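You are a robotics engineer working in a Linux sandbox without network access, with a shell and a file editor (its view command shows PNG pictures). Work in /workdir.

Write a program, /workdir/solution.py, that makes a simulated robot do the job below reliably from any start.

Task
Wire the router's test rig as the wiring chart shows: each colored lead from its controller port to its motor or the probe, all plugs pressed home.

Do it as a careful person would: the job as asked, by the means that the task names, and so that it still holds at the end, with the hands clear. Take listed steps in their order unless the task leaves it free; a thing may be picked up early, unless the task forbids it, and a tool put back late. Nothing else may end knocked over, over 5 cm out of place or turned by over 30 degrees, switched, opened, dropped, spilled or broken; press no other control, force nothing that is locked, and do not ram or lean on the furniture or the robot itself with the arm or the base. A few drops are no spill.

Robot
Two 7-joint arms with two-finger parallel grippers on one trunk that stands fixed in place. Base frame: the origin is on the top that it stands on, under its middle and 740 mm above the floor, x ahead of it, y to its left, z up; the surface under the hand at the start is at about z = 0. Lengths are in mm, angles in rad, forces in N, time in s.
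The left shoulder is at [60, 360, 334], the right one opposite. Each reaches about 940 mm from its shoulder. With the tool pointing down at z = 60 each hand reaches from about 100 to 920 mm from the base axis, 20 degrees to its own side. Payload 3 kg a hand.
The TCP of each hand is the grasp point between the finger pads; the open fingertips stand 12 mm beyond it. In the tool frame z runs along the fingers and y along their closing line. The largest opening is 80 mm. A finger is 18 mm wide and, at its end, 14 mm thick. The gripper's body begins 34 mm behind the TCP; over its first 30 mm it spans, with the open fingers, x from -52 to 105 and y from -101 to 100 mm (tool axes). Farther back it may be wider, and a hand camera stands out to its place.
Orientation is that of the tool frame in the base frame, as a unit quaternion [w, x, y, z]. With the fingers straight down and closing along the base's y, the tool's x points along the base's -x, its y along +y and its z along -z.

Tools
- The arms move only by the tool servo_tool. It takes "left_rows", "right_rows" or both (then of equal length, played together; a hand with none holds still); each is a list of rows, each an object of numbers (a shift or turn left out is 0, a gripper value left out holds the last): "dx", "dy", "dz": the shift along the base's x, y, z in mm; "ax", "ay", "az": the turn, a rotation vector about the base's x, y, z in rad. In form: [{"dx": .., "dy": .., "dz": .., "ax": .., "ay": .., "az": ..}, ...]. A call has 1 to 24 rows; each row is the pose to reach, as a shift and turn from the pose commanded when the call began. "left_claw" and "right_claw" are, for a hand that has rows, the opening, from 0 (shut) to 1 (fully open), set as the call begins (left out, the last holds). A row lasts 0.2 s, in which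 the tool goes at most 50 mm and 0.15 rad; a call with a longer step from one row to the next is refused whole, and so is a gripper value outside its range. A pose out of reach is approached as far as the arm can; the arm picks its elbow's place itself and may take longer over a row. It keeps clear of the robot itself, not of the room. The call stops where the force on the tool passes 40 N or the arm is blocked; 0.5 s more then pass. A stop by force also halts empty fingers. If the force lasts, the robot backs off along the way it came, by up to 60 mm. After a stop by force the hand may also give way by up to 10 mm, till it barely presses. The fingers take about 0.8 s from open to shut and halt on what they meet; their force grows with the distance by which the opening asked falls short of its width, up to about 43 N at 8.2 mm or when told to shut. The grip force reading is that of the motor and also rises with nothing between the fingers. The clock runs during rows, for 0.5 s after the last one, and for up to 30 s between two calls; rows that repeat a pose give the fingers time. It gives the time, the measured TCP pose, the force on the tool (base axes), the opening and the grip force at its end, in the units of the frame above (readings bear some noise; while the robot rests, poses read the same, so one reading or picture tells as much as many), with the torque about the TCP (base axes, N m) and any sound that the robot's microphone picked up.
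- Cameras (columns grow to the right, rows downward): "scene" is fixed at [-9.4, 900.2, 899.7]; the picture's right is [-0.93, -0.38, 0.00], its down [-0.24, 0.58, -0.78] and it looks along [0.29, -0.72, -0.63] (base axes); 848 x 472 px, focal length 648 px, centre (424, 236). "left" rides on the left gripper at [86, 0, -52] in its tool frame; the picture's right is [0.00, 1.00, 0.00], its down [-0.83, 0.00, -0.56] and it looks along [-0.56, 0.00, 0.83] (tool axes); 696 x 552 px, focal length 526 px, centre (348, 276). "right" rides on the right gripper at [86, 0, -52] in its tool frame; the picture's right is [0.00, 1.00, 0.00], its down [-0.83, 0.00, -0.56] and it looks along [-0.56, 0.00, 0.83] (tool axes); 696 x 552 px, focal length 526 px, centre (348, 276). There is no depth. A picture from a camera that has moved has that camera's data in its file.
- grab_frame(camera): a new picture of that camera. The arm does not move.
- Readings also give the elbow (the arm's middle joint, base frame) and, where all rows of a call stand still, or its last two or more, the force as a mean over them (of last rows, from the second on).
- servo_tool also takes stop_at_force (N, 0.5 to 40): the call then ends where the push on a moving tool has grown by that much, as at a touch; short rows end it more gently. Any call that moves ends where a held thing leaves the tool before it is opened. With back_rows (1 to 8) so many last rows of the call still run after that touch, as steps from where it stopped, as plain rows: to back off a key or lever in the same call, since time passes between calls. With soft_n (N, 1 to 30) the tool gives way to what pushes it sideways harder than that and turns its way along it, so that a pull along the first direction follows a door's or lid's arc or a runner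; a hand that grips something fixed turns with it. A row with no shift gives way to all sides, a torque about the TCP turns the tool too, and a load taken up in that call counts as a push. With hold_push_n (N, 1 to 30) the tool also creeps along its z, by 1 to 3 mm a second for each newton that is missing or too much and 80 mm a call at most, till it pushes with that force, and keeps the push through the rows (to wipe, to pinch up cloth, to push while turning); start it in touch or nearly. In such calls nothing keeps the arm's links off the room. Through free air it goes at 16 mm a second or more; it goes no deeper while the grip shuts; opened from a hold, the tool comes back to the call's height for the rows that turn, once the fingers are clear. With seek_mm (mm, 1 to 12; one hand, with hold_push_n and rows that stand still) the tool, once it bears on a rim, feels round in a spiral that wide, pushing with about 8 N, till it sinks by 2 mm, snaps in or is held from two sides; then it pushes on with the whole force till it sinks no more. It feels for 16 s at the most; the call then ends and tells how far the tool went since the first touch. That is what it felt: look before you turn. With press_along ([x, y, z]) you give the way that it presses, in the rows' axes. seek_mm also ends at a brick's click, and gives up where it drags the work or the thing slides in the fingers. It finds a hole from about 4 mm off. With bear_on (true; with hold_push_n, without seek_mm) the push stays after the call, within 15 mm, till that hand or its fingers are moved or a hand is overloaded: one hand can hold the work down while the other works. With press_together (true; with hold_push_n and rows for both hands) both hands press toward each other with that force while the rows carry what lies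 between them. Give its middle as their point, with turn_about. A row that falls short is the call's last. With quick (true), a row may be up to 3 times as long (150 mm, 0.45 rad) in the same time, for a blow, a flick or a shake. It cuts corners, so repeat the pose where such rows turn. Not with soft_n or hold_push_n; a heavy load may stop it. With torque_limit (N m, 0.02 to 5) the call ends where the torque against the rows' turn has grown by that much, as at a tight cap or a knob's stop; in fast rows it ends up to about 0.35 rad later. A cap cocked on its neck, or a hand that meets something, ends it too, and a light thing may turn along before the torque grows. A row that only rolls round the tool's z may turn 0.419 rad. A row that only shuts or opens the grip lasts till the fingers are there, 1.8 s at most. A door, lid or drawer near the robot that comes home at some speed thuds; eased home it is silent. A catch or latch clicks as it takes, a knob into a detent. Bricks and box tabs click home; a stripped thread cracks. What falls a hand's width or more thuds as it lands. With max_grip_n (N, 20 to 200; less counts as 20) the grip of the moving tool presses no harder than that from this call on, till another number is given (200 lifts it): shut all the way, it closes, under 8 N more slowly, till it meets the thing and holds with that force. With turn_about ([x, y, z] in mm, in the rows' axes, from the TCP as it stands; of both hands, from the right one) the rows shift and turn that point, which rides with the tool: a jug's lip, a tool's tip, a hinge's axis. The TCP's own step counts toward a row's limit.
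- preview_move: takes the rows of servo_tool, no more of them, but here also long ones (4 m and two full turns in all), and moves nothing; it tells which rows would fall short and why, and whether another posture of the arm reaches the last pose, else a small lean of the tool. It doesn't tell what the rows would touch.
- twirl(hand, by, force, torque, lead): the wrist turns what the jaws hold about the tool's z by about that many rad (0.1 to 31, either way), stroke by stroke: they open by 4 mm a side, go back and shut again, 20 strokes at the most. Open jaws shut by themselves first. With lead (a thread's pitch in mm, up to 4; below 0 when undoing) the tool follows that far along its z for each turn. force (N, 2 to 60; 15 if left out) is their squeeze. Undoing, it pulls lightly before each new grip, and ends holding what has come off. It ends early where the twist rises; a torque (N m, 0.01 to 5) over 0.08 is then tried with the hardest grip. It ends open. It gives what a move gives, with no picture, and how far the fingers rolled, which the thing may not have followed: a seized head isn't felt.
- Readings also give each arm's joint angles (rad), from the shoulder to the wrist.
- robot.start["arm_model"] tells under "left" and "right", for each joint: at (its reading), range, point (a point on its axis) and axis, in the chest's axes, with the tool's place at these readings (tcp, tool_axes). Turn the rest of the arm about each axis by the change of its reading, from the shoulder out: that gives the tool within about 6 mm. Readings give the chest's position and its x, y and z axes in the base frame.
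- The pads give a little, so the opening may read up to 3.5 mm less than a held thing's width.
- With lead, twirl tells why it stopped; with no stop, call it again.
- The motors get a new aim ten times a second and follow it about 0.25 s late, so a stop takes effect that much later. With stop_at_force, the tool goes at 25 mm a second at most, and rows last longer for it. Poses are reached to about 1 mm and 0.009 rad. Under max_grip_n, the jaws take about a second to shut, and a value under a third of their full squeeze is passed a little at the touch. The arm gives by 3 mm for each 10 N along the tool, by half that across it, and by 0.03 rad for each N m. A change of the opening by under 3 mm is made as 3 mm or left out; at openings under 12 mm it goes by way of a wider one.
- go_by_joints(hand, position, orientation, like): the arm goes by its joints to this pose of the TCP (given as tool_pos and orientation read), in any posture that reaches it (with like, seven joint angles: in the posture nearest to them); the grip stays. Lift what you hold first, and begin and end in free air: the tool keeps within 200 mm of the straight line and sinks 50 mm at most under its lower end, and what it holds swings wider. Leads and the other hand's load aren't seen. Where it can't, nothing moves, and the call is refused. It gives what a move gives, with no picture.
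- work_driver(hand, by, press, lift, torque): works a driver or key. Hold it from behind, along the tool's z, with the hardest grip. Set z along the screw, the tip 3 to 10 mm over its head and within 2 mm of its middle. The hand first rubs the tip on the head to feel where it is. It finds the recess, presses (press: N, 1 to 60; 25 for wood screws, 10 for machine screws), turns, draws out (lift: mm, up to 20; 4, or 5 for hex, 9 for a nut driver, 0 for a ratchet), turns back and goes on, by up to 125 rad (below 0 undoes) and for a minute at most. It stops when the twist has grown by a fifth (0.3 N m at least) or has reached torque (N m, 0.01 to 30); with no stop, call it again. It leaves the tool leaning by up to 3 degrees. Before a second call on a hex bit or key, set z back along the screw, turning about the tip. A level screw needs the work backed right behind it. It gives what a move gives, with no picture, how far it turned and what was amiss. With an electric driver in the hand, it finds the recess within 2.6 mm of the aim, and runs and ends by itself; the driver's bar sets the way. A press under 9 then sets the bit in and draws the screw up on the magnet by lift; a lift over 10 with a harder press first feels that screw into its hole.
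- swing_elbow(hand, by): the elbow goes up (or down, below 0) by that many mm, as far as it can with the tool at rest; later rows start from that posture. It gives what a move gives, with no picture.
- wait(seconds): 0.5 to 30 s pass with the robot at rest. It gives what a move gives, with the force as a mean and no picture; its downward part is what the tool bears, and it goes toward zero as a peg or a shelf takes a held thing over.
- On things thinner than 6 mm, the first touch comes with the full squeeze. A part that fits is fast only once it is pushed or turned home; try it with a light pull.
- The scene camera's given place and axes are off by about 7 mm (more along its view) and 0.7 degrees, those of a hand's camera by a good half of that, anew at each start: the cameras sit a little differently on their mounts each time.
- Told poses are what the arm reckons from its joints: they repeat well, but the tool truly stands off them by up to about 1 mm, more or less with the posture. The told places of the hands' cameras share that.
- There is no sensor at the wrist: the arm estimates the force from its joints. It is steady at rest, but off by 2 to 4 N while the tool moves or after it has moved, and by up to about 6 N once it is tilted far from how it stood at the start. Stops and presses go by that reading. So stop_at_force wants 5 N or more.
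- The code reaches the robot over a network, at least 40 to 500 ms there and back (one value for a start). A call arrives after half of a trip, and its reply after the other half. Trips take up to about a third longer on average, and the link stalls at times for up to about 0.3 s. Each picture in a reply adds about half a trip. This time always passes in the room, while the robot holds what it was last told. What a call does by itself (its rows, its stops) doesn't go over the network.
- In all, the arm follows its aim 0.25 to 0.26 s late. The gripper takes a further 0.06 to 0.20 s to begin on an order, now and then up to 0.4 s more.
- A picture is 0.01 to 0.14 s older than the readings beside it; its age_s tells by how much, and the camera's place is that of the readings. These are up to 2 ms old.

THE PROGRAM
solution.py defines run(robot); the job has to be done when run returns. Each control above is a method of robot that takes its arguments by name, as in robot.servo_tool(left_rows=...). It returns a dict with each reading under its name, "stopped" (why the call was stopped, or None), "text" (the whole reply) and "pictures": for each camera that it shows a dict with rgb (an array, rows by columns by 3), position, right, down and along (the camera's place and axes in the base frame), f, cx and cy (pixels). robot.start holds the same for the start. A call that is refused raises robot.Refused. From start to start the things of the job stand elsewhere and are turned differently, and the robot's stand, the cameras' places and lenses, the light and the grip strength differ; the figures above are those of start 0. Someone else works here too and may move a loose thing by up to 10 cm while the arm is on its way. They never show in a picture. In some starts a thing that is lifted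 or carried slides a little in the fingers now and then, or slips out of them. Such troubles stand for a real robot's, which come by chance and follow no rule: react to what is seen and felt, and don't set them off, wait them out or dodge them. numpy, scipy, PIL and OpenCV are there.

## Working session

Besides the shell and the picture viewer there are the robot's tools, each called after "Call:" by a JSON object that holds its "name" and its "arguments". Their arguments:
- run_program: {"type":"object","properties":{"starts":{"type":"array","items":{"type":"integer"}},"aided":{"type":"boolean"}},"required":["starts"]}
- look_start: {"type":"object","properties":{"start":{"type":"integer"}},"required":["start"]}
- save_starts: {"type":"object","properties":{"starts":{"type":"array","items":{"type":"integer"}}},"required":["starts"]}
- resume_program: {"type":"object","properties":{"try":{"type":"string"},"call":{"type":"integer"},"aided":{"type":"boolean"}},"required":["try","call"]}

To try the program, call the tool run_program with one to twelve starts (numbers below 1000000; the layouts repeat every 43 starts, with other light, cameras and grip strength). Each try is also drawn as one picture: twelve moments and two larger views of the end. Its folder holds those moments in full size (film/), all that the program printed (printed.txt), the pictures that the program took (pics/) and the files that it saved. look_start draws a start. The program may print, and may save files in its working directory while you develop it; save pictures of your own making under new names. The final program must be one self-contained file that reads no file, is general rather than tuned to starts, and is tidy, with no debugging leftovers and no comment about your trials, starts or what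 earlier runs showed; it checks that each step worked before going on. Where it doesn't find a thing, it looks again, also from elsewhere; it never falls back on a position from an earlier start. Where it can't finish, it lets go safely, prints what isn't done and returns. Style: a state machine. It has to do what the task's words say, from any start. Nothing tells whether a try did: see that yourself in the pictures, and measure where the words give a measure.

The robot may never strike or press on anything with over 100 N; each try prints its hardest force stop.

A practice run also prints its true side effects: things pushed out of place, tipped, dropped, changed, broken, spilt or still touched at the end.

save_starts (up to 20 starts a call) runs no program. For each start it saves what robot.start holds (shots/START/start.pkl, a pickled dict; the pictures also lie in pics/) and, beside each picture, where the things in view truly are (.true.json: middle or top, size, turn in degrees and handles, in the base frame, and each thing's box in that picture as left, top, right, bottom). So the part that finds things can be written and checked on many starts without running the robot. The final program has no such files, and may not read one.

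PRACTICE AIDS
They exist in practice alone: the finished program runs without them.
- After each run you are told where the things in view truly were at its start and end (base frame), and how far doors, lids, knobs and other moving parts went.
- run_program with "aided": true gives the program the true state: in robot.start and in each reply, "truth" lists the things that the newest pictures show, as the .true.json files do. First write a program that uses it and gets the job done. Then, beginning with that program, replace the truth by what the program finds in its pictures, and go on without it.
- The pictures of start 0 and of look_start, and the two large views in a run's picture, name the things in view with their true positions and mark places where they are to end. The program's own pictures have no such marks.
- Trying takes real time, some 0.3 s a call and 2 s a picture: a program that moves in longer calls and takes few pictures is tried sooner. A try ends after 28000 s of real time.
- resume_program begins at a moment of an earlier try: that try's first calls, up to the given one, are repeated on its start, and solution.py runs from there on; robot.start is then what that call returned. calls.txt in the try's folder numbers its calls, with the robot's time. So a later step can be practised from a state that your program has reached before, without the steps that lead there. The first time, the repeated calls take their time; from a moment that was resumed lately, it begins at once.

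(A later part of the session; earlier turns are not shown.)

```bash
cd /workdir; grep -v '^   #' runs/048_start104/log.txt | cut -c1-260 | sed -n '60,330p' | grep -v '^== \(MEASURE\|RELEASE\|INSPECT\|PLAN\)'
```

```text
  scene r(316,-343 h-104 s0.9) g(176,-372 h-94 s0.9) r(357,258 h79 s0.9) g(227,241 h82 s0.8) y(460,-7 h-101 s0.8)  filled 00110010
  truth g(227,242,8 h84 t90) g(180,-371,8 h-94 t90) y(458,-108,46 h-1 t90) y(459,-4,8 h-102 t90) r(358,259,10 h80 t82) r(317,-342,8 h-104 t90) b(458,180,45 h0 t93) b(458,-56,46 h0 t90)
  grasp SIDES right r(357.6,258.3,7.5 h79 p-0.00 r0.00 s0.86) [356.99 255.31  16.  ] lean -0.20 cost 8 -> the controller's X port 
  grasp SIDES right r(357.0,258.9,10.5 h81 p0.15 r0.00 s0.96) [356.73 257.16  19.34] lean -0.05 cost 8 -> the controller's X port r(358,259,10 h80 t82) r(317,-342,8 h-104 t90)
== GRASP call 145
== CARRY call 149
  held r(423.2,47.9,45.7 h0 p-0.00 r-0.00 s0.96) in tool [-0.04 -0.    8.82] was [-0.04 -0.    8.82] r(424,48,45 h0 t91) r(310,-397,8 h-119 t90)
== INSERT call 154
== PRESS call 157
  depth 8.8
== SURVEY call 160
  scene g(177,-372 h-94 s0.9) r(310,-409 h-118 s0.9) g(227,241 h83 s0.7) ['yellow'] filled 00110110
  truth g(227,242,8 h84 t90) g(180,-371,8 h-94 t90) y(458,-108,46 h-1 t90) y(463,-2,7 h-91 t90) r(458,48,47 h1 t88) r(312,-407,8 h-118 t90) b(458,180,45 h0 t92) b(458,-56,46 h0 t90)
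== SEARCH call 168
  scene g(176,-374 h-95 s1.0) r(310,-409 h-118 s0.9) y(462,-4 h-90 s0.8) g(227,241 h83 s0.7)  filled 00110110
  truth g(227,242,8 h84 t90) g(180,-371,8 h-94 t90) y(458,-108,46 h-1 t90) y(463,-2,7 h-91 t90) r(458,48,47 h1 t88) r(312,-407,8 h-118 t90) b(458,180,45 h0 t92) b(458,-56,46 h0 t90)
  grasp SIDES right r(310.8,-409.5,7.8 h-118 p-0.00 r0.00 s0.93) [ 312.2  -406.83   16.26] lean 0.20 cost 49 -> the X motor 
  grasp SIDES right r(311.0,-408.2,8.6 h-118 p-0.00 r0.00 s0.96) [ 312.41 -405.54   17.09] lean 0.20 cost 49 -> the X motor r(458,48,47 h1 t88) r(312,-407,8 h-118 t90)
== GRASP call 178
== CARRY call 182
  held r(423.1,-365.3,70.7 h0 p0.05 r-0.00 s0.96) in tool [ 1.81 -0.    9.46] was [ 1.81 -0.    9.46] r(458,48,47 h1 t88) r(421,-366,69 h-1 t87)
== INSERT call 188
  FAILED in INSERT
== SET_DOWN call 190
== SURVEY call 199
  scene r(362,-435 h-85 s1.0) g(177,-372 h-95 s0.9) g(227,241 h81 s0.8) ['yellow'] filled 00110110
  truth g(227,242,8 h84 t90) g(180,-371,8 h-94 t90) y(458,-108,46 h-1 t90) y(463,-2,7 h-91 t90) r(458,48,47 h1 t88) r(363,-433,8 h-85 t90) b(458,180,45 h0 t92) b(458,-56,46 h0 t90)
== SEARCH call 208
  scene r(362,-435 h-85 s1.0) g(176,-374 h-95 s0.9) g(227,241 h81 s0.8) y(462,-4 h-90 s0.6)  filled 00110110
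  truth g(227,242,8 h84 t90) g(180,-371,8 h-94 t90) y(458,-108,46 h-1 t90) y(463,-2,7 h-91 t90) r(458,48,47 h1 t88) r(363,-433,8 h-85 t90) b(458,180,45 h0 t92) b(458,-56,46 h0 t90)
  grasp SIDES right r(362.5,-435.3,7.5 h-85 p-0.00 r0.00 s0.96) [ 362.27 -432.36   16.  ] lean 0.20 cost 27 -> the X motor 
  grasp SIDES right r(363.5,-433.8,8.3 h-85 p-0.00 r0.00 s0.96) [ 363.24 -430.8    16.82] lean 0.20 cost 26 -> the X motor r(458,48,47 h1 t88) r(363,-433,8 h-85 t90)
== GRASP call 218
== CARRY call 222
  held r(424.0,-366.3,46.1 h-0 p0.01 r-0.01 s0.96) in tool [ 1.56 -0.    8.78] was [ 1.56 -0.    8.78] r(458,47,47 h1 t89) r(423,-366,46 h-1 t90)
== INSERT call 227
== PRESS call 230
  depth 10.6
== SURVEY call 233
  scene g(177,-372 h-94 s0.9) g(227,241 h81 s0.8) y(463,6 h-94 s0.2)  filled 10110110
  truth g(227,242,8 h84 t90) g(180,-371,8 h-94 t90) y(458,-108,46 h-1 t90) y(463,-2,7 h-91 t90) r(458,47,46 h1 t89) r(458,-365,46 h0 t90) b(458,180,45 h0 t92) b(458,-56,46 h0 t90)
  cpu 15.1
  grasp CABLE left y(463.4,6.8,7.1 h-94 p0.02 r-0.01 s0.21) [308.28  60.43  13.5 ] lean 0.00 cost 99 -> the probe 
  grasp CABLE left y(463.4,6.8,7.1 h-94 p0.02 r-0.01 s0.21) [306.69  68.59  15.48] lean 0.00 cost 59 -> the probe y(458,-108,46 h-1 t90) y(463,-2,7 h-91 t90)
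== GRASP call 245
  FAILED in GRASP
== SURVEY call 251
  scene g(176,-372 h-94 s0.9) g(227,241 h81 s0.8) ['yellow'] filled 10110110
  truth g(227,242,8 h84 t90) g(180,-371,8 h-94 t90) y(458,-108,46 h-1 t90) y(463,-2,7 h-90 t90) r(458,47,46 h1 t89) r(458,-365,46 h0 t90) b(458,180,45 h0 t92) b(458,-56,46 h0 t90)
== SEARCH call 259
  scene g(176,-374 h-95 s1.0) g(227,241 h81 s0.8) y(462,-4 h-90 s0.8)  filled 10110110
  truth g(227,242,8 h84 t90) g(180,-371,8 h-94 t90) y(458,-108,46 h-1 t90) y(463,-2,7 h-90 t90) r(458,47,46 h1 t89) r(458,-365,46 h0 t90) b(458,180,45 h0 t92) b(458,-56,46 h0 t90)
  cpu 4.9
  grasp SIDES right g(227.2,241.7,7.5 h81 p-0.00 r0.00 s0.81) [226.7 238.7  16. ] lean 0.20 cost 20 -> the Y motor 
  grasp SIDES right g(226.1,242.3,7.6 h84 p-0.00 r0.00 s0.95) [225.75 239.3   16.09] lean 0.20 cost 26 -> the Y motor g(227,242,8 h84 t90) g(180,-371,8 h-94 t90)
== GRASP call 270
== CARRY call 274
  held g(423.8,304.6,46.2 h0 p0.00 r-0.00 s0.95) in tool [ 1.42 -0.    8.87] was [ 1.42 -0.    8.87] g(424,305,47 h1 t90) g(186,-200,8 h-97 t90)
== INSERT call 279
== PRESS call 282
  depth 9.3
== SURVEY call 285
  scene g(185,-193 h-95 s0.9) ['yellow'] filled 10110111
  truth g(458,305,47 h0 t88) g(187,-192,8 h-97 t90) y(458,-108,46 h-1 t90) y(463,-2,7 h-90 t90) r(458,47,46 h1 t89) r(458,-365,46 h0 t90) b(458,180,45 h0 t92) b(458,-56,46 h0 t90)
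== SEARCH call 293
  scene g(184,-193 h-98 s1.0) y(462,-3 h-91 s0.7)  filled 10110111
  truth g(458,305,47 h0 t88) g(187,-192,8 h-97 t90) y(458,-108,46 h-1 t90) y(463,-2,7 h-90 t90) r(458,47,46 h1 t89) r(458,-365,46 h0 t90) b(458,180,45 h0 t92) b(458,-56,46 h0 t90)
  cpu 12.8
  grasp SIDES left g(184.4,-193.9,7.5 h-98 p-0.00 r0.00 s0.95) [ 184.77 -190.89   16.  ] lean -0.20 cost 17 -> the controller's Y port 
  grasp SIDES left g(186.8,-193.7,7.5 h-97 p-0.00 r0.00 s0.96) [ 187.18 -190.74   16.  ] lean -0.20 cost 15 -> the controller's Y port g(458,305,47 h0 t88) g(187,-192,8 h-97 t90)
== GRASP call 304
== CARRY call 308
  held g(424.0,-3.4,46.0 h-0 p0.00 r0.00 s0.96) in tool [-0.96 -0.    8.97] was [-0.96 -0.    8.97] g(458,305,47 h0 t89) g(423,-3,46 h0 t90)
== INSERT call 313
== PRESS call 316
  depth 10.9
== SURVEY call 319
  scene ['yellow'] filled 10111111
  truth g(458,305,47 h0 t89) g(458,-4,46 h0 t89) y(458,-108,46 h-1 t90) y(463,-2,7 h-90 t90) r(458,47,46 h1 t89) r(458,-365,46 h0 t90) b(458,180,45 h0 t92) b(458,-56,46 h0 t90)
== SEARCH call 327
  cpu 4.4
  scene ['yellow'] filled 10111111
  truth g(458,305,47 h0 t89) g(458,-4,46 h0 t89) y(458,-108,46 h-1 t90) y(463,-2,7 h-90 t90) r(458,47,46 h1 t89) r(458,-365,46 h0 t90) b(458,180,45 h0 t92) b(458,-56,46 h0 t90)
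  cpu 18.3
  grasp CABLE right y(479.9,-53.3,7.5 h-71 p-0.00 r0.00 s0.00 cov) [388.21 168.91  13.5 ] lean 0.00 cost 193 -> the probe 
  grasp CABLE right y(479.9,-53.3,7.5 h-71 p-0.00 r0.00 s0.00 cov) [366.95 178.55  21.17] lean 0.00 cost 144 -> the probe y(458,-108,46 h-1 t90) y(463,-2,7 h-90 t90)
== GRASP call 346
  FAILED in GRASP
== SURVEY call 352
  scene ['yellow'] filled 10111111
  truth g(458,305,47 h0 t89) g(458,-4,46 h0 t89) y(458,-108,46 h-1 t90) y(463,0,7 h-90 t90) r(458,47,46 h1 t89) r(458,-365,46 h0 t90) b(458,180,45 h0 t92) b(458,-56,46 h0 t90)
== SEARCH call 360
  cpu 4.7
  scene ['yellow'] filled 10111111
  truth g(458,305,47 h0 t89) g(458,-4,46 h0 t89) y(458,-108,46 h-1 t90) y(463,0,7 h-90 t90) r(458,47,46 h1 t89) r(458,-365,46 h0 t90) b(458,180,45 h0 t92) b(458,-56,46 h0 t90)
  cpu 12.8
  grasp CABLE right y(479.1,-53.6,7.5 h-72 p-0.00 r0.00 s0.00 cov) [332.5 190.2  13.5] lean 0.00 cost 181 -> the probe 
  grasp CABLE right y(479.1,-53.6,7.5 h-72 p-0.00 r0.00 s0.00 cov) [347.78 174.91  24.71] lean 0.00 cost 155 -> the probe y(458,-108,46 h-1 t90) y(463,0,7 h-90 t90)
== GRASP call 379
== DRAG call 383
== SURVEY call 386
  scene ['yellow'] filled 10111111
  truth g(458,305,47 h0 t89) g(458,-4,46 h0 t89) y(458,-108,46 h-1 t90) y(464,19,7 h-90 t90) r(458,47,46 h1 t89) r(458,-365,46 h0 t90) b(457,177,46 h7 t91) b(458,-56,46 h0 t91)
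== SEARCH call 393
  scene ['yellow'] filled 10111111
  truth g(458,305,47 h0 t89) g(458,-4,46 h0 t89) y(458,-108,46 h-1 t90) y(464,19,7 h-90 t90) r(458,47,46 h1 t89) r(458,-365,46 h0 t90) b(457,177,46 h7 t91) b(458,-56,46 h0 t91)
  cpu 18.1
  grasp CABLE left y(479.4,-33.5,7.5 h-72 p-0.00 r0.00 s0.00 cov) [379.09 174.77  13.5 ] lean 0.00 cost 198 -> the probe 
  grasp CABLE left y(479.4,-33.5,7.5 h-72 p-0.00 r0.00 s0.00 cov) [376.8  177.53  13.5 ] lean 0.00 cost 149 -> the probe y(458,-108,46 h-1 t90) y(464,19,7 h-90 t90)
== GRASP call 412
== DRAG call 416
== SURVEY call 421
  scene y(449,-87 h-32 s0.8) b(367,179 h-134 s0.4) ['blue'] filled 10101101
  truth g(458,305,46 h0 t91) g(457,-4,47 h0 t88) y(458,-108,46 h-1 t90) y(448,-83,8 h158 t90) r(458,48,46 h-1 t89) r(458,-365,46 h0 t90) b(450,256,32 h-166 t58) b(369,185,16 h41 t74)
== SEARCH call 429
  scene y(449,-87 h-32 s0.8) b(449,258 h-72 s0.8 EDGE) b(366,183 h-127 s0.8)  filled 10101101
  truth g(458,305,46 h0 t91) g(457,-4,47 h0 t88) y(458,-108,46 h-1 t90) y(448,-83,8 h158 t90) r(458,48,46 h-1 t89) r(458,-365,46 h0 t90) b(450,256,32 h-166 t58) b(369,185,16 h41 t74)
  cpu 41.0
  grasp CABLE left y(449.5,-88.0,6.9 h-32 p-0.04 r-0.09 s0.81) [ 329.84 -131.77   13.5 ] lean 0.00 cost 114 -> the probe 
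  grasp CABLE left y(449.5,-88.0,6.9 h-32 p-0.04 r-0.09 s0.81) [ 329.84 -131.77   13.5 ] lean 0.00 cost 114 -> the probe y(458,-108,46 h-1 t90) y(448,-83,8 h158 t90)
== WITHDRAW call 440
  FAILED in WITHDRAW
  cpu 49.0
  grasp CABLE left b(449.9,258.9,10.1 h-72 p0.02 r-0.01 s0.79 EDGE) [440.94 377.    13.5 ] lean 0.00 cost 117 -> the Z motor 
  grasp CABLE left b(449.9,258.9,10.1 h-72 p0.02 r-0.01 s0.79 EDGE) [439.18 403.6   22.65] lean 0.00 cost 102 -> the Z motor b(450,256,32 h-166 t58) b(369,185,16 h41 t74)
== GRASP call 448
== DRAG call 452
== SURVEY call 456
  scene y(449,-88 h-31 s0.8) b(340,284 h-138 s0.2 cov) b(356,314 h58 s0.2 cov)  filled 10101101
  truth g(458,305,47 h-2 t88) g(457,-3,47 h-2 t88) y(458,-108,46 h-1 t90) y(448,-83,8 h158 t90) r(458,48,46 h-1 t89) r(458,-365,46 h0 t90) b(382,328,94 h97 t11) b(375,310,138 h-55 t37)
  cpu 43.3
  grasp CABLE left y(449.5,-88.0,7.0 h-31 p-0.04 r-0.06 s0.85) [ 287.27 -126.41   13.5 ] lean 0.00 cost 116 -> the probe 
  grasp CABLE left y(449.5,-88.0,7.0 h-31 p-0.04 r-0.06 s0.85) [ 287.27 -126.41   13.5 ] lean 0.00 cost 116 -> the probe y(458,-108,46 h-1 t90) y(448,-83,8 h157 t90)
== WITHDRAW call 470
  FAILED in WITHDRAW
  cpu 44.0
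  grasp CABLE right b(357.0,314.2,7.3 h58 p-0.07 r-0.00 s0.19 cov) [299.95 309.34  13.5 ] lean 0.00 cost 84 -> the Z motor 
  grasp CABLE right b(357.0,314.2,7.3 h58 p-0.07 r-0.00 s0.19 cov) [299.95 309.34  13.5 ] lean 0.00 cost 84 -> the Z motor b(573,594,10 h-72 t90) b(429,640,8 h101 t90)
== WITHDRAW call 479
  FAILED in WITHDRAW
  cpu 46.2
  grasp SIDES right b(357.0,314.2,7.5 h58 p-0.00 r0.00 s0.19 cov) [355.36 311.71  16.  ] lean 0.20 cost 99 -> the Z motor 
  FAILED in INSPECT
  grasp SIDES right b(357.0,314.2,7.5 h58 p-0.00 r0.00 s0.19 cov) [355.36 311.71  16.  ] lean 0.20 cost 99 -> the Z motor b(573,594,10 h-72 t90) b(429,640,8 h101 t90)
== SURVEY call 489
  scene y(449,-87 h-32 s0.8) ['blue'] filled 10101101
  truth g(458,305,47 h-1 t89) g(457,-3,47 h-2 t88) y(458,-108,46 h-1 t90) y(448,-83,8 h157 t90) r(458,48,46 h-1 t89) r(458,-365,46 h0 t90) b(573,594,10 h-72 t90) b(429,640,8 h101 t90)
== SEARCH call 496
  cpu 4.5
  scene b(429,640 h101 s0.9) y(449,-87 h-32 s0.8) ['blue'] filled 10101101
  truth g(458,305,47 h-1 t89) g(457,-3,47 h-2 t88) y(458,-108,46 h-1 t90) y(448,-83,8 h157 t90) r(458,48,46 h-1 t89) r(458,-365,46 h0 t90) b(573,594,10 h-72 t90) b(429,640,8 h101 t90)
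== CLEAR_WAY call 508
== GRASP call 511
== PULL_OUT call 515
  FAILED in PULL_OUT
== SET_DOWN call 516
== SURVEY call 524
  scene y(373,-183 h-81 s0.8) y(449,-76 h-41 s0.8) ['blue'] filled 10001101
  truth g(458,305,47 h-1 t89) g(457,-3,47 h-2 t88) y(374,-181,9 h-74 t85) y(449,-75,7 h145 t90) r(458,48,46 h-1 t89) r(458,-365,46 h0 t90) b(573,594,10 h-72 t90) b(429,640,8 h101 t90)
== SEARCH call 532
  cpu 4.8
  scene b(429,640 h101 s0.9) y(372,-183 h-81 s0.9) y(449,-76 h-41 s0.8) ['blue'] filled 10001101
  truth g(458,305,47 h-1 t89) g(457,-3,47 h-2 t88) y(374,-181,9 h-74 t85) y(449,-75,7 h145 t90) r(458,48,46 h-1 t89) r(458,-365,46 h0 t90) b(573,594,10 h-72 t90) b(429,640,8 h101 t90)
  cpu 4.1
  grasp SIDES left b(429.3,640.4,7.5 h101 p-0.00 r0.00 s0.93) [429.89 637.41  16.  ] lean 0.20 cost 4 -> the Z motor 
  grasp SIDES left b(428.7,640.9,7.5 h100 p-0.00 r0.00 s0.96) [429.26 637.94  16.  ] lean 0.20 cost 4 -> the Z motor b(573,594,10 h-72 t90) b(429,640,8 h101 t90)
== GRASP call 550
== CARRY call 554
  held b(424.0,179.8,45.0 h-0 p0.00 r-0.00 s0.96) in tool [ 0.48  0.   10.  ] was [ 0.48  0.   10.  ] b(425,361,16 h-57 t68) b(423,180,45 h0 t91)
== INSERT call 559
== PRESS call 562
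  depth 10.4
== SURVEY call 565
  scene b(415,368 h47 s0.9 EDGE) y(449,-76 h-41 s0.8) y(373,-183 h-80 s0.8)  filled 10001111
  truth g(458,304,46 h2 t90) g(457,-4,47 h-1 t89) y(374,-181,9 h-74 t85) y(449,-75,7 h145 t90) r(458,48,46 h-1 t89) r(458,-365,46 h0 t90) b(414,368,16 h-48 t69) b(458,180,46 h0 t89)
  grasp ENDS right y(373.0,-183.4,7.5 h-80 p-0.00 r0.00 s0.82) [ 378.05 -182.46   23.47] lean 0.13 cost 33 -> the probe 
  grasp ENDS right y(374.6,-182.1,8.0 h-83 p-0.00 r0.00 s0.94) [ 379.71 -181.46   24.01] lean 0.13 cost 33 -> the probe y(374,-181,9 h-74 t85) y(449,-75,7 h145 t90)
== GRASP call 578
== SET_DOWN call 582
== SURVEY call 589
  scene b(415,368 h47 s0.9 EDGE) y(449,-81 h-28 s0.8) y(349,-182 h-99 s0.8)  filled 10001111
  truth g(458,304,46 h2 t90) g(457,-4,47 h-1 t89) y(352,-180,9 h-80 t85) y(447,-78,7 h151 t90) r(458,48,46 h-1 t89) r(458,-365,46 h0 t90) b(414,368,16 h-48 t69) b(458,180,46 h0 t89)
  grasp SIDES right y(349.6,-182.7,7.5 h-99 p-0.00 r0.00 s0.81) [ 350.07 -179.76   16.  ] lean 0.20 cost 10 -> the probe 
  grasp SIDES right y(351.4,-180.3,7.5 h-103 p-0.00 r0.00 s0.95) [ 352.11 -177.42   16.  ] lean 0.20 cost 9 -> the probe y(352,-180,9 h-80 t85) y(447,-78,7 h151 t90)
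== GRASP call 603
== CARRY call 607
  held y(423.8,-240.0,46.5 h0 p0.00 r-0.00 s0.95) in tool [1.26 0.   9.04] was [1.26 0.   9.04] y(425,-240,47 h26 t85) y(437,-92,8 h145 t90)
== INSERT call 612
== PRESS call 615
  depth 8.3
== SURVEY call 618
  scene b(415,368 h47 s0.9 EDGE) y(438,-94 h-46 s0.8)  filled 11001111
  truth g(458,304,46 h3 t90) g(457,-4,47 h-1 t89) y(457,-240,47 h9 t88) y(437,-92,8 h-46 t90) r(458,48,46 h-1 t89) r(458,-365,46 h0 t90) b(414,368,16 h-48 t69) b(458,180,46 h0 t89)
  grasp ENDS left b(415.6,368.4,10.0 h47 p-0.00 r0.00 s0.92 EDGE) [410.23 373.43  27.63] lean -0.55 cost 53 -> the controller's Z port 
  grasp ENDS left b(415.3,368.1,14.3 h49 p-0.00 r0.00 s0.97 EDGE) [409.76 372.87  31.95] lean -0.55 cost 56 -> the controller's Z port b(414,368,16 h-48 t69) b(458,180,46 h0 t89)
== GRASP call 630
== SET_DOWN call 634
== SURVEY call 641
  scene y(437,-94 h-45 s0.9) b(244,377 h127 s0.9 EDGE)  filled 11001111
  truth g(458,304,45 h2 t92) g(457,-4,47 h-1 t89) y(457,-240,47 h9 t88) y(437,-92,8 h-46 t90) r(458,48,46 h-1 t89) r(458,-365,46 h0 t90) b(244,378,10 h-160 t90) b(458,180,46 h0 t89)
  cpu 5.1
  grasp ENDS left b(244.1,377.2,9.8 h119 p-0.00 r0.00 s0.85 EDGE) [254.39 382.8   25.  ] lean 0.50 cost 107 -> the controller's Z port 
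  grasp ENDS left b(244.0,378.4,9.8 h118 p-0.00 r0.00 s0.97 EDGE) [254.39 383.82  25.  ] lean 0.50 cost 107 -> the controller's Z port b(244,378,10 h-160 t90) b(458,180,46 h0 t89)
== GRASP call 666
== SET_DOWN call 670
== SURVEY call 677
  scene y(437,-94 h-46 s0.9) b(323,427 h102 s0.8 EDGE)  filled 11001111
  truth g(458,304,45 h2 t92) g(457,-4,47 h-1 t89) y(457,-240,47 h9 t88) y(437,-92,8 h-46 t90) r(458,48,46 h-1 t89) r(458,-365,46 h0 t90) b(323,427,12 h170 t84) b(458,180,46 h0 t90)
```

```bash
cd /workdir; dev/build.sh; cat dev/build.sh; wc solution.py; grep -n "truth\|open(\|pickle\|devlog" solution.py; python3 -c "import solution"; md5sum solution.py; cp solution.py dev/pure_048.py; cat dev/src/a_head.py
```

```text
built 1847
#!/bin/bash
cd /workdir
cat dev/src/*.py > dev/core.py
if [ -n "$1" ]; then cat dev/core.py dev/devlog.py dev/tail_$1.py > solution.py; else cp dev/core.py solution.py; fi
python3 -m py_compile solution.py && echo built $(wc -l < solution.py)
 1847 10910 92312 solution.py
42374581aaa4878d30dc3e24f51d82c9  solution.py
"""Wire the router's test rig: each lead from its controller port to its motor or the probe.

Both hand cameras are first calibrated on the sockets' white rims, which also locates the sockets, and the wiring
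chart is read. Then one plug after the other is found, gripped by its sides, measured in the hand and pressed home,
in the order that tangles the leads least. A plug that lies where the hand has no room for that grip is first moved
to a free place, and one that is home but buries a loose one is taken out till that one is done.
Lengths are in mm, angles in rad, forces in N; poses are in the base frame.
"""
import copy
import heapq
import itertools
from collections import Counter
from dataclasses import dataclass, replace
from enum import Enum, auto
from functools import cache, cached_property, partial

import cv2
import numpy as np
from scipy.ndimage import map_coordinates
from scipy.sparse.csgraph import dijkstra, minimum_spanning_tree
from scipy.spatial import KDTree
from scipy.spatial.transform import Rotation

# The sockets' labels, in the order of the wiring chart's rows.
LABELS = ("X", "Y", "Z", "PROBE")
# Hue, its tolerance (degrees) and the least saturation of each lead.
TINTS = {"red": (2, 18, 0.33), "green": (138, 35, 0.25), "blue": (222, 22, 0.3), "yellow": (50, 14, 0.47)}
ROUND_PLUGS = "yellow"
HANDS = {"left": 1, "right": -1}
UP = np.array([0.0, 0.0, 1.0])

# The rig. Depths count from the plane of the sockets.
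SOCKET_HEIGHT = 46.0
RIM = np.array([28.9, 21.2])
BOARD_LEDGE, BOARD_HEIGHT, BOARD_DEPTH = 5.0, 14.0, 125.0
CONTROLLER_TOP, DEVICE_TOP = 88.0, 79.0
CHART_DEPTH = 240.0

# The plugs, measured from the middle of the colored body.
BODY = np.array([32.0, 19.7, 15.0])
NOSE_TIP = 26.0
SEATED_DEPTH = 17.0
HOME_DEPTH = NOSE_TIP - SEATED_DEPTH - 1.5
SEATED_BOXES = np.array([([-37, -12, -9], [0, 12, 9]), ([-60, -4, -8], [0, 4, 4])])
CABLE, LEAD_SPAN = 5.0, 600.0

# How far a fit may shift a plug along its own axes and turn it about them.
FAR_SLACK = np.array([8.0, 8.0, 1.0, 0.05, 0.05, 0.4])
NEAR_SLACK = np.array([8.0, 8.0, 4.0, 0.2, 0.1, 0.4])
HELD_SLACK = np.array([5.0, 1.0, 4.0, 0.03, 0.12, 0.03])
SEATED_SLACK = np.array([6.0, 2.0, 0.3, 0.01, 0.02, 0.03])

# The hands.
PAD_SQUASH = 1.0
CAMERA = np.array([86.0, 0.0, -52.0])
WRIST = 207.0
PINCH_HEIGHT, CARRY_HEIGHT = 13.5, 80.0
CORRIDOR = 380.0


def unit(v):
    return np.asarray(v, float) / np.linalg.norm(v, axis=-1, keepdims=True)


def turn(axis, angle):
    return cv2.Rodrigues(unit(axis) * angle)[0]


def rotvec(matrix):
    return Rotation.from_matrix(matrix).as_rotvec()


def wrap(angle):
    return (angle + np.pi) % (2 * np.pi) - np.pi


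def level(heading):
    return np.stack([np.cos(heading), np.sin(heading), 0 * heading], -1)


def tool_axes(heading, lean):
    """Fingers down, the camera on the side of `heading`, the fingertips leaning that way by `lean`."""
    return turn(UP, heading) @ turn([0, 1, 0], -lean) @ np.diag([1.0, -1.0, -1.0])


def leant(axes, more):
    return axes @ turn([0, 1, 0], more)


def raised(pose, height):
    return np.array([*pose[0][:2], max(pose[0][2], height)]), pose[1]


def best_first(options, weigh):
    """Yield (cost, result) pairs, the cheapest first, weighing no more of the options than that takes.

    `options` are (cost so far, option) pairs. `weigh(option)` gives (further cost, result), or None to rule it out.
    """
    heap = sorted((cost, number, False, option) for number, (cost, option) in enumerate(options))
    while heap:
        cost, number, is_weighed, item = heapq.heappop(heap)
        if is_weighed:
            yield cost, item
        elif outcome := weigh(item):
            heapq.heappush(heap, (cost + outcome[0], number, True, outcome[1]))


def robust_fit(errors, slack, tolerances, weight=1.0):
    """The change, of about `slack` at most, that brings the bulk of `errors(change)` near zero."""
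    change = np.zeros(len(slack))
    for tolerance in tolerances:
        error = errors(change)
        slopes = np.column_stack([errors(change + step) - error for step in np.diag(slack) / 500]) * 500
        weighted = slopes.T * weight / (tolerance ** 2 + error ** 2)
        change -= slack * np.linalg.solve(weighted @ slopes + np.eye(len(slack)), weighted @ error + change / slack)
    return change
```

Call:
{"name": "run_program", "arguments": {"starts": [118,123,124,125,126,128,129,130,131,132,133,134]}}

```text
start 118: the program ran to its end; ended at 628 s after 378 calls; force stops 0; side effects: none; picture: runs/049_start118/film.png
truly, at the start (base frame, mm): green lead middle [288.0, -173.0, 3.0]; green plug middle [231.0, 130.0, 8.0], turned 11.0 degrees; green plug middle [345.0, -475.0, 8.0], turned -169.0 degrees; yellow lead middle [337.0, -64.0, 3.0]; yellow plug middle [328.0, 244.0, 7.0], turned 2.0 degrees; yellow plug middle [346.0, -372.0, 7.0], turned -178.0 degrees; red lead middle [450.0, -47.0, 3.0]; red plug middle [460.0, 261.0, 8.0], turned -2.0 degrees; red plug middle [441.0, -354.0, 8.0], turned 178.0 degrees; blue lead middle [405.0, -4.0, 3.0]; blue plug middle [417.0, 304.0, 8.0], turned -2.0 degrees; blue plug middle [395.0, -312.0, 8.0], turned 178.0 degrees; wiring chart middle [720.0, 19.0, 133.0], turned -92.0 degrees
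truly, at the end (base frame, mm): green lead middle [313.0, 150.0, 21.0]; green plug middle [458.0, 305.0, 47.0], turned -90.0 degrees; green plug middle [458.0, -4.0, 46.0], turned -90.0 degrees; yellow lead middle [303.0, -159.0, 20.0]; yellow plug middle [458.0, -108.0, 46.0], turned -90.0 degrees; yellow plug middle [458.0, -240.0, 46.0], turned -90.0 degrees; red lead middle [338.0, -157.0, 18.0]; red plug middle [458.0, 48.0, 45.0], turned -90.0 degrees; red plug middle [458.0, -365.0, 47.0], turned -90.0 degrees; blue lead middle [308.0, 57.0, 19.0]; blue plug middle [458.0, 180.0, 45.0], turned -90.0 degrees; blue plug middle [458.0, -56.0, 46.0], turned -89.0 degrees

start 123: the program ran to its end; ended at 916 s after 485 calls; force stops 0; side effects: none; picture: runs/049_start123/film.png
truly, at the start (base frame, mm): green lead middle [275.0, -184.0, 3.0]; green plug middle [249.0, 123.0, 8.0], turned 5.0 degrees; green plug middle [301.0, -491.0, 8.0], turned -175.0 degrees; yellow lead middle [398.0, -109.0, 3.0]; yellow plug middle [427.0, 197.0, 7.0], turned -6.0 degrees; yellow plug middle [367.0, -414.0, 7.0], turned 174.0 degrees; red lead middle [453.0, 58.0, 3.0]; red plug middle [453.0, 366.0, 8.0], turned 0.0 degrees; red plug middle [455.0, -250.0, 8.0], turned -180.0 degrees; blue lead middle [385.0, 91.0, 3.0]; blue plug middle [391.0, 399.0, 8.0], turned -1.0 degrees; blue plug middle [369.0, -217.0, 8.0], turned 172.0 degrees; wiring chart middle [724.0, -11.0, 133.0], turned -91.0 degrees
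truly, at the end (base frame, mm): green lead middle [313.0, 150.0, 21.0]; green plug middle [458.0, 305.0, 47.0], turned -90.0 degrees; green plug middle [458.0, -4.0, 46.0], turned -90.0 degrees; yellow lead middle [396.0, -166.0, 22.0]; yellow plug middle [458.0, -108.0, 46.0], turned -90.0 degrees; yellow plug middle [458.0, -240.0, 46.0], turned -90.0 degrees; red lead middle [357.0, -146.0, 18.0]; red plug middle [458.0, 48.0, 47.0], turned -90.0 degrees; red plug middle [458.0, -365.0, 47.0], turned -90.0 degrees; blue lead middle [312.0, 46.0, 21.0]; blue plug middle [458.0, 180.0, 46.0], turned -90.0 degrees; blue plug middle [458.0, -56.0, 46.0], turned -89.0 degrees

start 124: the program ran to its end; ended at 1176 s after 602 calls; force stops 0; side effects: none; picture: runs/049_start124/film.png
truly, at the start (base frame, mm): green lead middle [237.0, -72.0, 3.0]; green plug middle [242.0, 236.0, 8.0], turned -1.0 degrees; green plug middle [232.0, -380.0, 8.0], turned 179.0 degrees; yellow lead middle [300.0, -18.0, 3.0]; yellow plug middle [281.0, 289.0, 7.0], turned 4.0 degrees; yellow plug middle [320.0, -325.0, 7.0], turned -176.0 degrees; red lead middle [446.0, -207.0, 3.0]; red plug middle [455.0, 101.0, 8.0], turned -2.0 degrees; red plug middle [438.0, -515.0, 8.0], turned 178.0 degrees; blue lead middle [366.0, -35.0, 3.0]; blue plug middle [336.0, 272.0, 8.0], turned 6.0 degrees; blue plug middle [397.0, -341.0, 8.0], turned -174.0 degrees; wiring chart middle [729.0, -78.0, 133.0], turned -89.0 degrees
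truly, at the end (base frame, mm): green lead middle [313.0, 104.0, 21.0]; green plug middle [458.0, 255.0, 46.0], turned -90.0 degrees; green plug middle [458.0, -54.0, 46.0], turned -90.0 degrees; yellow lead middle [311.0, -232.0, 19.0]; yellow plug middle [458.0, -158.0, 46.0], turned -90.0 degrees; yellow plug middle [457.0, -290.0, 45.0], turned -89.0 degrees; red lead middle [339.0, -210.0, 18.0]; red plug middle [458.0, -2.0, 46.0], turned -89.0 degrees; red plug middle [458.0, -415.0, 46.0], turned -91.0 degrees; blue lead middle [310.0, 25.0, 20.0]; blue plug middle [458.0, 130.0, 46.0], turned -90.0 degrees; blue plug middle [458.0, -106.0, 46.0], turned -90.0 degrees

start 125: the program ran to its end; ended at 635 s after 367 calls; force stops 0; side effects: none; picture: runs/049_start125/film.png
truly, at the start (base frame, mm): green lead middle [200.0, -61.0, 3.0]; green plug middle [164.0, 245.0, 8.0], turned 7.0 degrees; green plug middle [237.0, -366.0, 8.0], turned -173.0 degrees; yellow lead middle [289.0, -7.0, 3.0]; yellow plug middle [255.0, 300.0, 7.0], turned 6.0 degrees; yellow plug middle [323.0, -312.0, 7.0], turned -174.0 degrees; red lead middle [358.0, -95.0, 3.0]; red plug middle [327.0, 211.0, 8.0], turned 6.0 degrees; red plug middle [391.0, -401.0, 8.0], turned -174.0 degrees; blue lead middle [372.0, 66.0, 3.0]; blue plug middle [334.0, 371.0, 8.0], turned 7.0 degrees; blue plug middle [412.0, -240.0, 8.0], turned -173.0 degrees; wiring chart middle [735.0, -40.0, 133.0], turned -90.0 degrees
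truly, at the end (base frame, mm): green lead middle [314.0, 144.0, 21.0]; green plug middle [458.0, 305.0, 46.0], turned -90.0 degrees; green plug middle [458.0, -4.0, 46.0], turned -90.0 degrees; yellow lead middle [303.0, -162.0, 20.0]; yellow plug middle [458.0, -108.0, 46.0], turned -90.0 degrees; yellow plug middle [457.0, -240.0, 46.0], turned -89.0 degrees; red lead middle [338.0, -156.0, 20.0]; red plug middle [458.0, 47.0, 46.0], turned -89.0 degrees; red plug middle [458.0, -365.0, 46.0], turned -90.0 degrees; blue lead middle [311.0, 62.0, 18.0]; blue plug middle [458.0, 180.0, 46.0], turned -90.0 degrees; blue plug middle [457.0, -57.0, 47.0], turned -88.0 degrees

start 126: the program ran to its end; ended at 585 s after 341 calls; force stops 0; side effects: none; picture: runs/049_start126/film.png
truly, at the start (base frame, mm): green lead middle [260.0, 53.0, 4.0]; green plug middle [255.0, 360.0, 8.0], turned 0.0 degrees; green plug middle [259.0, -254.0, 8.0], turned -179.0 degrees; yellow lead middle [245.0, -18.0, 3.0]; yellow plug middle [304.0, 284.0, 7.0], turned -5.0 degrees; yellow plug middle [205.0, -322.0, 7.0], turned 178.0 degrees; red lead middle [347.0, -161.0, 3.0]; red plug middle [361.0, 147.0, 8.0], turned -4.0 degrees; red plug middle [338.0, -469.0, 8.0], turned 178.0 degrees; blue lead middle [361.0, 2.0, 3.0]; blue plug middle [345.0, 309.0, 8.0], turned 3.0 degrees; blue plug middle [375.0, -306.0, 8.0], turned -179.0 degrees; wiring chart middle [719.0, -74.0, 133.0], turned -91.0 degrees
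truly, at the end (base frame, mm): green lead middle [315.0, 141.0, 21.0]; green plug middle [458.0, 305.0, 46.0], turned -90.0 degrees; green plug middle [458.0, -4.0, 46.0], turned -89.0 degrees; yellow lead middle [330.0, -105.0, 25.0]; yellow plug middle [458.0, -108.0, 46.0], turned -90.0 degrees; yellow plug middle [458.0, -240.0, 46.0], turned -90.0 degrees; red lead middle [338.0, -157.0, 20.0]; red plug middle [458.0, 48.0, 46.0], turned -90.0 degrees; red plug middle [458.0, -365.0, 46.0], turned -90.0 degrees; blue lead middle [311.0, 51.0, 16.0]; blue plug middle [458.0, 180.0, 45.0], turned -90.0 degrees; blue plug middle [458.0, -56.0, 46.0], turned -89.0 degrees

start 128: the program ran to its end; ended at 791 s after 460 calls; force stops 0; side effects: none; picture: runs/049_start128/film.png
truly, at the start (base frame, mm): green lead middle [251.0, 83.0, 3.0]; green plug middle [286.0, 389.0, 8.0], turned -6.0 degrees; green plug middle [216.0, -223.0, 8.0], turned 174.0 degrees; yellow lead middle [400.0, -83.0, 3.0]; yellow plug middle [442.0, 220.0, 7.0], turned -3.0 degrees; yellow plug middle [368.0, -389.0, 7.0], turned 170.0 degrees; red lead middle [446.0, -171.0, 3.0]; red plug middle [460.0, 137.0, 8.0], turned -2.0 degrees; red plug middle [438.0, -477.0, 8.0], turned -174.0 degrees; blue lead middle [411.0, -71.0, 5.0]; blue plug middle [385.0, 230.0, 8.0], turned -8.0 degrees; blue plug middle [452.0, -374.0, 8.0], turned -178.0 degrees; wiring chart middle [714.0, 13.0, 133.0], turned -91.0 degrees
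truly, at the end (base frame, mm): green lead middle [320.0, 138.0, 18.0]; green plug middle [458.0, 305.0, 46.0], turned -90.0 degrees; green plug middle [458.0, -5.0, 46.0], turned -89.0 degrees; yellow lead middle [380.0, -132.0, 23.0]; yellow plug middle [457.0, -107.0, 46.0], turned -92.0 degrees; yellow plug middle [458.0, -240.0, 46.0], turned 90.0 degrees; red lead middle [357.0, -184.0, 21.0]; red plug middle [458.0, 47.0, 46.0], turned -89.0 degrees; red plug middle [458.0, -365.0, 46.0], turned -90.0 degrees; blue lead middle [392.0, -6.0, 18.0]; blue plug middle [458.0, 180.0, 46.0], turned -90.0 degrees; blue plug middle [458.0, -56.0, 46.0], turned -90.0 degrees

start 129: the program ran to its end; ended at 652 s after 426 calls; force stops 0; side effects: none; picture: runs/049_start129/film.png
truly, at the start (base frame, mm): green lead middle [246.0, -100.0, 3.0]; green plug middle [225.0, 205.0, 8.0], turned 5.0 degrees; green plug middle [282.0, -405.0, 8.0], turned -174.0 degrees; yellow lead middle [260.0, -52.0, 4.0]; yellow plug middle [249.0, 248.0, 7.0], turned 14.0 degrees; red lead middle [407.0, -161.0, 4.0]; red plug middle [332.0, 123.0, 8.0], turned -3.0 degrees; red plug middle [441.0, -448.0, 8.0], turned 163.0 degrees; blue lead middle [415.0, -55.0, 3.0]; blue plug middle [454.0, 250.0, 8.0], turned -6.0 degrees; blue plug middle [387.0, -359.0, 8.0], turned -176.0 degrees; wiring chart middle [718.0, -137.0, 133.0], turned -88.0 degrees; insulating tape middle [690.0, -610.0, 10.0], turned -90.0 degrees
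truly, at the end (base frame, mm): green lead middle [315.0, 141.0, 21.0]; green plug middle [458.0, 305.0, 47.0], turned -90.0 degrees; green plug middle [458.0, -4.0, 46.0], turned -90.0 degrees; yellow lead middle [332.0, -105.0, 22.0]; yellow plug middle [458.0, -108.0, 46.0], turned -91.0 degrees; yellow plug middle [458.0, -240.0, 46.0], turned -89.0 degrees; red lead middle [339.0, -157.0, 18.0]; red plug middle [458.0, 48.0, 46.0], turned -89.0 degrees; red plug middle [458.0, -365.0, 46.0], turned -90.0 degrees; blue lead middle [312.0, 73.0, 17.0]; blue plug middle [458.0, 180.0, 46.0], turned -90.0 degrees; blue plug middle [458.0, -56.0, 46.0], turned -90.0 degrees

start 130: the program ran to its end; ended at 748 s after 412 calls; force stops 0; side effects: none; picture: runs/049_start130/film.png
truly, at the start (base frame, mm): green lead middle [360.0, -138.0, 4.0]; green plug middle [416.0, 160.0, 8.0], turned 3.0 degrees; green plug middle [307.0, -440.0, 8.0], turned 171.0 degrees; yellow lead middle [310.0, 49.0, 3.0]; yellow plug middle [321.0, 357.0, 7.0], turned -2.0 degrees; yellow plug middle [299.0, -258.0, 7.0], turned 178.0 degrees; red lead middle [349.0, -80.0, 4.0]; red plug middle [338.0, 226.0, 8.0], turned 1.0 degrees; red plug middle [378.0, -386.0, 8.0], turned -172.0 degrees; blue lead middle [398.0, 43.0, 3.0]; blue plug middle [392.0, 351.0, 8.0], turned 1.0 degrees; blue plug middle [406.0, -265.0, 8.0], turned -179.0 degrees; wiring chart middle [735.0, -5.0, 133.0], turned -90.0 degrees
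truly, at the end (base frame, mm): green lead middle [313.0, 148.0, 20.0]; green plug middle [458.0, 305.0, 46.0], turned -90.0 degrees; green plug middle [458.0, -4.0, 46.0], turned -89.0 degrees; yellow lead middle [307.0, -145.0, 20.0]; yellow plug middle [458.0, -108.0, 46.0], turned -90.0 degrees; yellow plug middle [458.0, -240.0, 46.0], turned -90.0 degrees; red lead middle [338.0, -156.0, 19.0]; red plug middle [458.0, 47.0, 46.0], turned -89.0 degrees; red plug middle [458.0, -365.0, 46.0], turned -90.0 degrees; blue lead middle [312.0, 55.0, 19.0]; blue plug middle [458.0, 180.0, 46.0], turned -90.0 degrees; blue plug middle [458.0, -56.0, 46.0], turned -89.0 degrees

start 131: the program ran to its end; ended at 639 s after 366 calls; force stops 1, the hardest at 44 N; side effects: none; picture: runs/049_start131/film.png
truly, at the start (base frame, mm): green lead middle [226.0, -105.0, 3.0]; green plug middle [215.0, 203.0, 8.0], turned 2.0 degrees; green plug middle [238.0, -413.0, 8.0], turned -178.0 degrees; yellow lead middle [315.0, 52.0, 3.0]; yellow plug middle [347.0, 358.0, 7.0], turned -6.0 degrees; yellow plug middle [284.0, -254.0, 7.0], turned 174.0 degrees; red lead middle [342.0, -158.0, 3.0]; red plug middle [355.0, 150.0, 8.0], turned -2.0 degrees; red plug middle [331.0, -466.0, 8.0], turned 178.0 degrees; blue lead middle [451.0, 35.0, 3.0]; blue plug middle [468.0, 342.0, 8.0], turned -3.0 degrees; blue plug middle [435.0, -273.0, 8.0], turned 177.0 degrees; wiring chart middle [725.0, -82.0, 133.0], turned -92.0 degrees; insulating tape middle [690.0, -660.0, 10.0], turned -90.0 degrees
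truly, at the end (base frame, mm): green lead middle [313.0, 100.0, 22.0]; green plug middle [458.0, 255.0, 46.0], turned -90.0 degrees; green plug middle [458.0, -54.0, 46.0], turned -90.0 degrees; yellow lead middle [309.0, -191.0, 21.0]; yellow plug middle [457.0, -158.0, 46.0], turned -90.0 degrees; yellow plug middle [458.0, -290.0, 46.0], turned -90.0 degrees; red lead middle [338.0, -205.0, 20.0]; red plug middle [458.0, -2.0, 46.0], turned -89.0 degrees; red plug middle [458.0, -415.0, 46.0], turned -90.0 degrees; blue lead middle [310.0, 26.0, 18.0]; blue plug middle [458.0, 130.0, 46.0], turned -90.0 degrees; blue plug middle [458.0, -106.0, 46.0], turned -90.0 degrees

start 132: the program ran to its end; ended at 690 s after 370 calls; force stops 0; side effects: none; picture: runs/049_start132/film.png
truly, at the start (base frame, mm): green lead middle [204.0, 124.0, 3.0]; green plug middle [212.0, 432.0, 8.0], turned -1.0 degrees; yellow lead middle [318.0, 160.0, 3.0]; yellow plug middle [344.0, 467.0, 7.0], turned -5.0 degrees; red lead middle [370.0, -58.0, 3.0]; red plug middle [354.0, 250.0, 8.0], turned 3.0 degrees; blue lead middle [417.0, 56.0, 3.0]; blue plug middle [387.0, 362.0, 8.0], turned 6.0 degrees; blue plug middle [448.0, -251.0, 8.0], turned -174.0 degrees; wiring chart middle [719.0, 22.0, 133.0], turned -90.0 degrees; calculator middle [680.0, 630.0, 10.0], turned -102.0 degrees
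truly, at the end (base frame, mm): green lead middle [313.0, 254.0, 21.0]; green plug middle [458.0, 405.0, 46.0], turned -90.0 degrees; green plug middle [458.0, 96.0, 46.0], turned -90.0 degrees; yellow lead middle [307.0, -40.0, 21.0]; yellow plug middle [458.0, -8.0, 46.0], turned -91.0 degrees; yellow plug middle [458.0, -140.0, 46.0], turned -92.0 degrees; red lead middle [338.0, -57.0, 19.0]; red plug middle [458.0, 148.0, 46.0], turned -90.0 degrees; red plug middle [458.0, -265.0, 46.0], turned -90.0 degrees; blue lead middle [311.0, 174.0, 17.0]; blue plug middle [458.0, 280.0, 46.0], turned -90.0 degrees; blue plug middle [458.0, 44.0, 46.0], turned -90.0 degrees

start 133: the program ran to its end; ended at 710 s after 447 calls; force stops 0; side effects: none; picture: runs/049_start133/film.png
truly, at the start (base frame, mm): green lead middle [223.0, -55.0, 3.0]; green plug middle [247.0, 252.0, 8.0], turned -4.0 degrees; green plug middle [200.0, -363.0, 8.0], turned 176.0 degrees; yellow lead middle [393.0, -39.0, 3.0]; yellow plug middle [354.0, 264.0, 7.0], turned 7.0 degrees; yellow plug middle [443.0, -341.0, 7.0], turned -172.0 degrees; red lead middle [419.0, -109.0, 4.0]; red plug middle [412.0, 194.0, 8.0], turned -7.0 degrees; red plug middle [400.0, -412.0, 8.0], turned 170.0 degrees; blue lead middle [430.0, 19.0, 4.0]; blue plug middle [458.0, 324.0, 8.0], turned -6.0 degrees; blue plug middle [387.0, -284.0, 8.0], turned 174.0 degrees; wiring chart middle [719.0, -30.0, 133.0], turned -93.0 degrees
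truly, at the end (base frame, mm): green lead middle [313.0, 150.0, 22.0]; green plug middle [458.0, 305.0, 46.0], turned -90.0 degrees; green plug middle [457.0, -4.0, 47.0], turned -91.0 degrees; yellow lead middle [306.0, -147.0, 18.0]; yellow plug middle [458.0, -108.0, 46.0], turned -90.0 degrees; yellow plug middle [458.0, -240.0, 46.0], turned -90.0 degrees; red lead middle [337.0, -158.0, 23.0]; red plug middle [458.0, 48.0, 46.0], turned -89.0 degrees; red plug middle [458.0, -365.0, 46.0], turned -90.0 degrees; blue lead middle [312.0, 81.0, 18.0]; blue plug middle [458.0, 180.0, 46.0], turned -90.0 degrees; blue plug middle [458.0, -56.0, 46.0], turned -90.0 degrees

start 134: the program ran to its end; ended at 839 s after 424 calls; force stops 0; side effects: none; picture: runs/049_start134/film.png
truly, at the start (base frame, mm): green lead middle [239.0, -182.0, 3.0]; green plug middle [240.0, 126.0, 8.0], turned 0.0 degrees; green plug middle [238.0, -490.0, 8.0], turned 180.0 degrees; yellow lead middle [326.0, 15.0, 4.0]; yellow plug middle [396.0, 311.0, 7.0], turned -19.0 degrees; yellow plug middle [275.0, -286.0, 7.0], turned 169.0 degrees; red lead middle [378.0, 69.0, 3.0]; red plug middle [333.0, 372.0, 8.0], turned 3.0 degrees; red plug middle [425.0, -234.0, 8.0], turned -172.0 degrees; blue lead middle [369.0, -59.0, 4.0]; blue plug middle [430.0, 242.0, 8.0], turned -11.0 degrees; blue plug middle [345.0, -365.0, 8.0], turned 180.0 degrees; wiring chart middle [711.0, -13.0, 133.0], turned -89.0 degrees
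truly, at the end (base frame, mm): green lead middle [313.0, 150.0, 22.0]; green plug middle [458.0, 305.0, 47.0], turned -90.0 degrees; green plug middle [458.0, -4.0, 46.0], turned -90.0 degrees; yellow lead middle [303.0, -167.0, 20.0]; yellow plug middle [458.0, -108.0, 46.0], turned -90.0 degrees; yellow plug middle [458.0, -241.0, 46.0], turned -89.0 degrees; red lead middle [339.0, -154.0, 20.0]; red plug middle [458.0, 48.0, 46.0], turned -90.0 degrees; red plug middle [458.0, -365.0, 46.0], turned -90.0 degrees; blue lead middle [310.0, 64.0, 17.0]; blue plug middle [458.0, 180.0, 46.0], turned -90.0 degrees; blue plug middle [458.0, -57.0, 46.0], turned -89.0 degrees
```

```bash
cd /workdir; for d in runs/049_*; do echo "$d: $(cat $d/printed.txt | wc -l) lines: $(head -3 $d/printed.txt)"; done; ls runs/049_start131; head -5 runs/049_start131/calls.txt | cut -c1-250; grep -n -i "stop\b\|force" runs/049_start131/calls.txt | cut -c1-200 | head
```

```text
runs/049_start118: 0 lines: 
runs/049_start123: 0 lines: 
runs/049_start124: 0 lines: 
runs/049_start125: 0 lines: 
runs/049_start126: 0 lines: 
runs/049_start128: 0 lines: 
runs/049_start129: 0 lines: 
runs/049_start130: 0 lines: 
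runs/049_start131: 0 lines: 
runs/049_start132: 0 lines: 
runs/049_start133: 0 lines: 
runs/049_start134: 0 lines: 
calls.txt
film
film.png
pics
printed.txt
solution.py
1 1.7 s servo_tool
2 3.1 s servo_tool
3 3.3 s grab_frame
4 3.6 s grab_frame
5 5.3 s servo_tool
```

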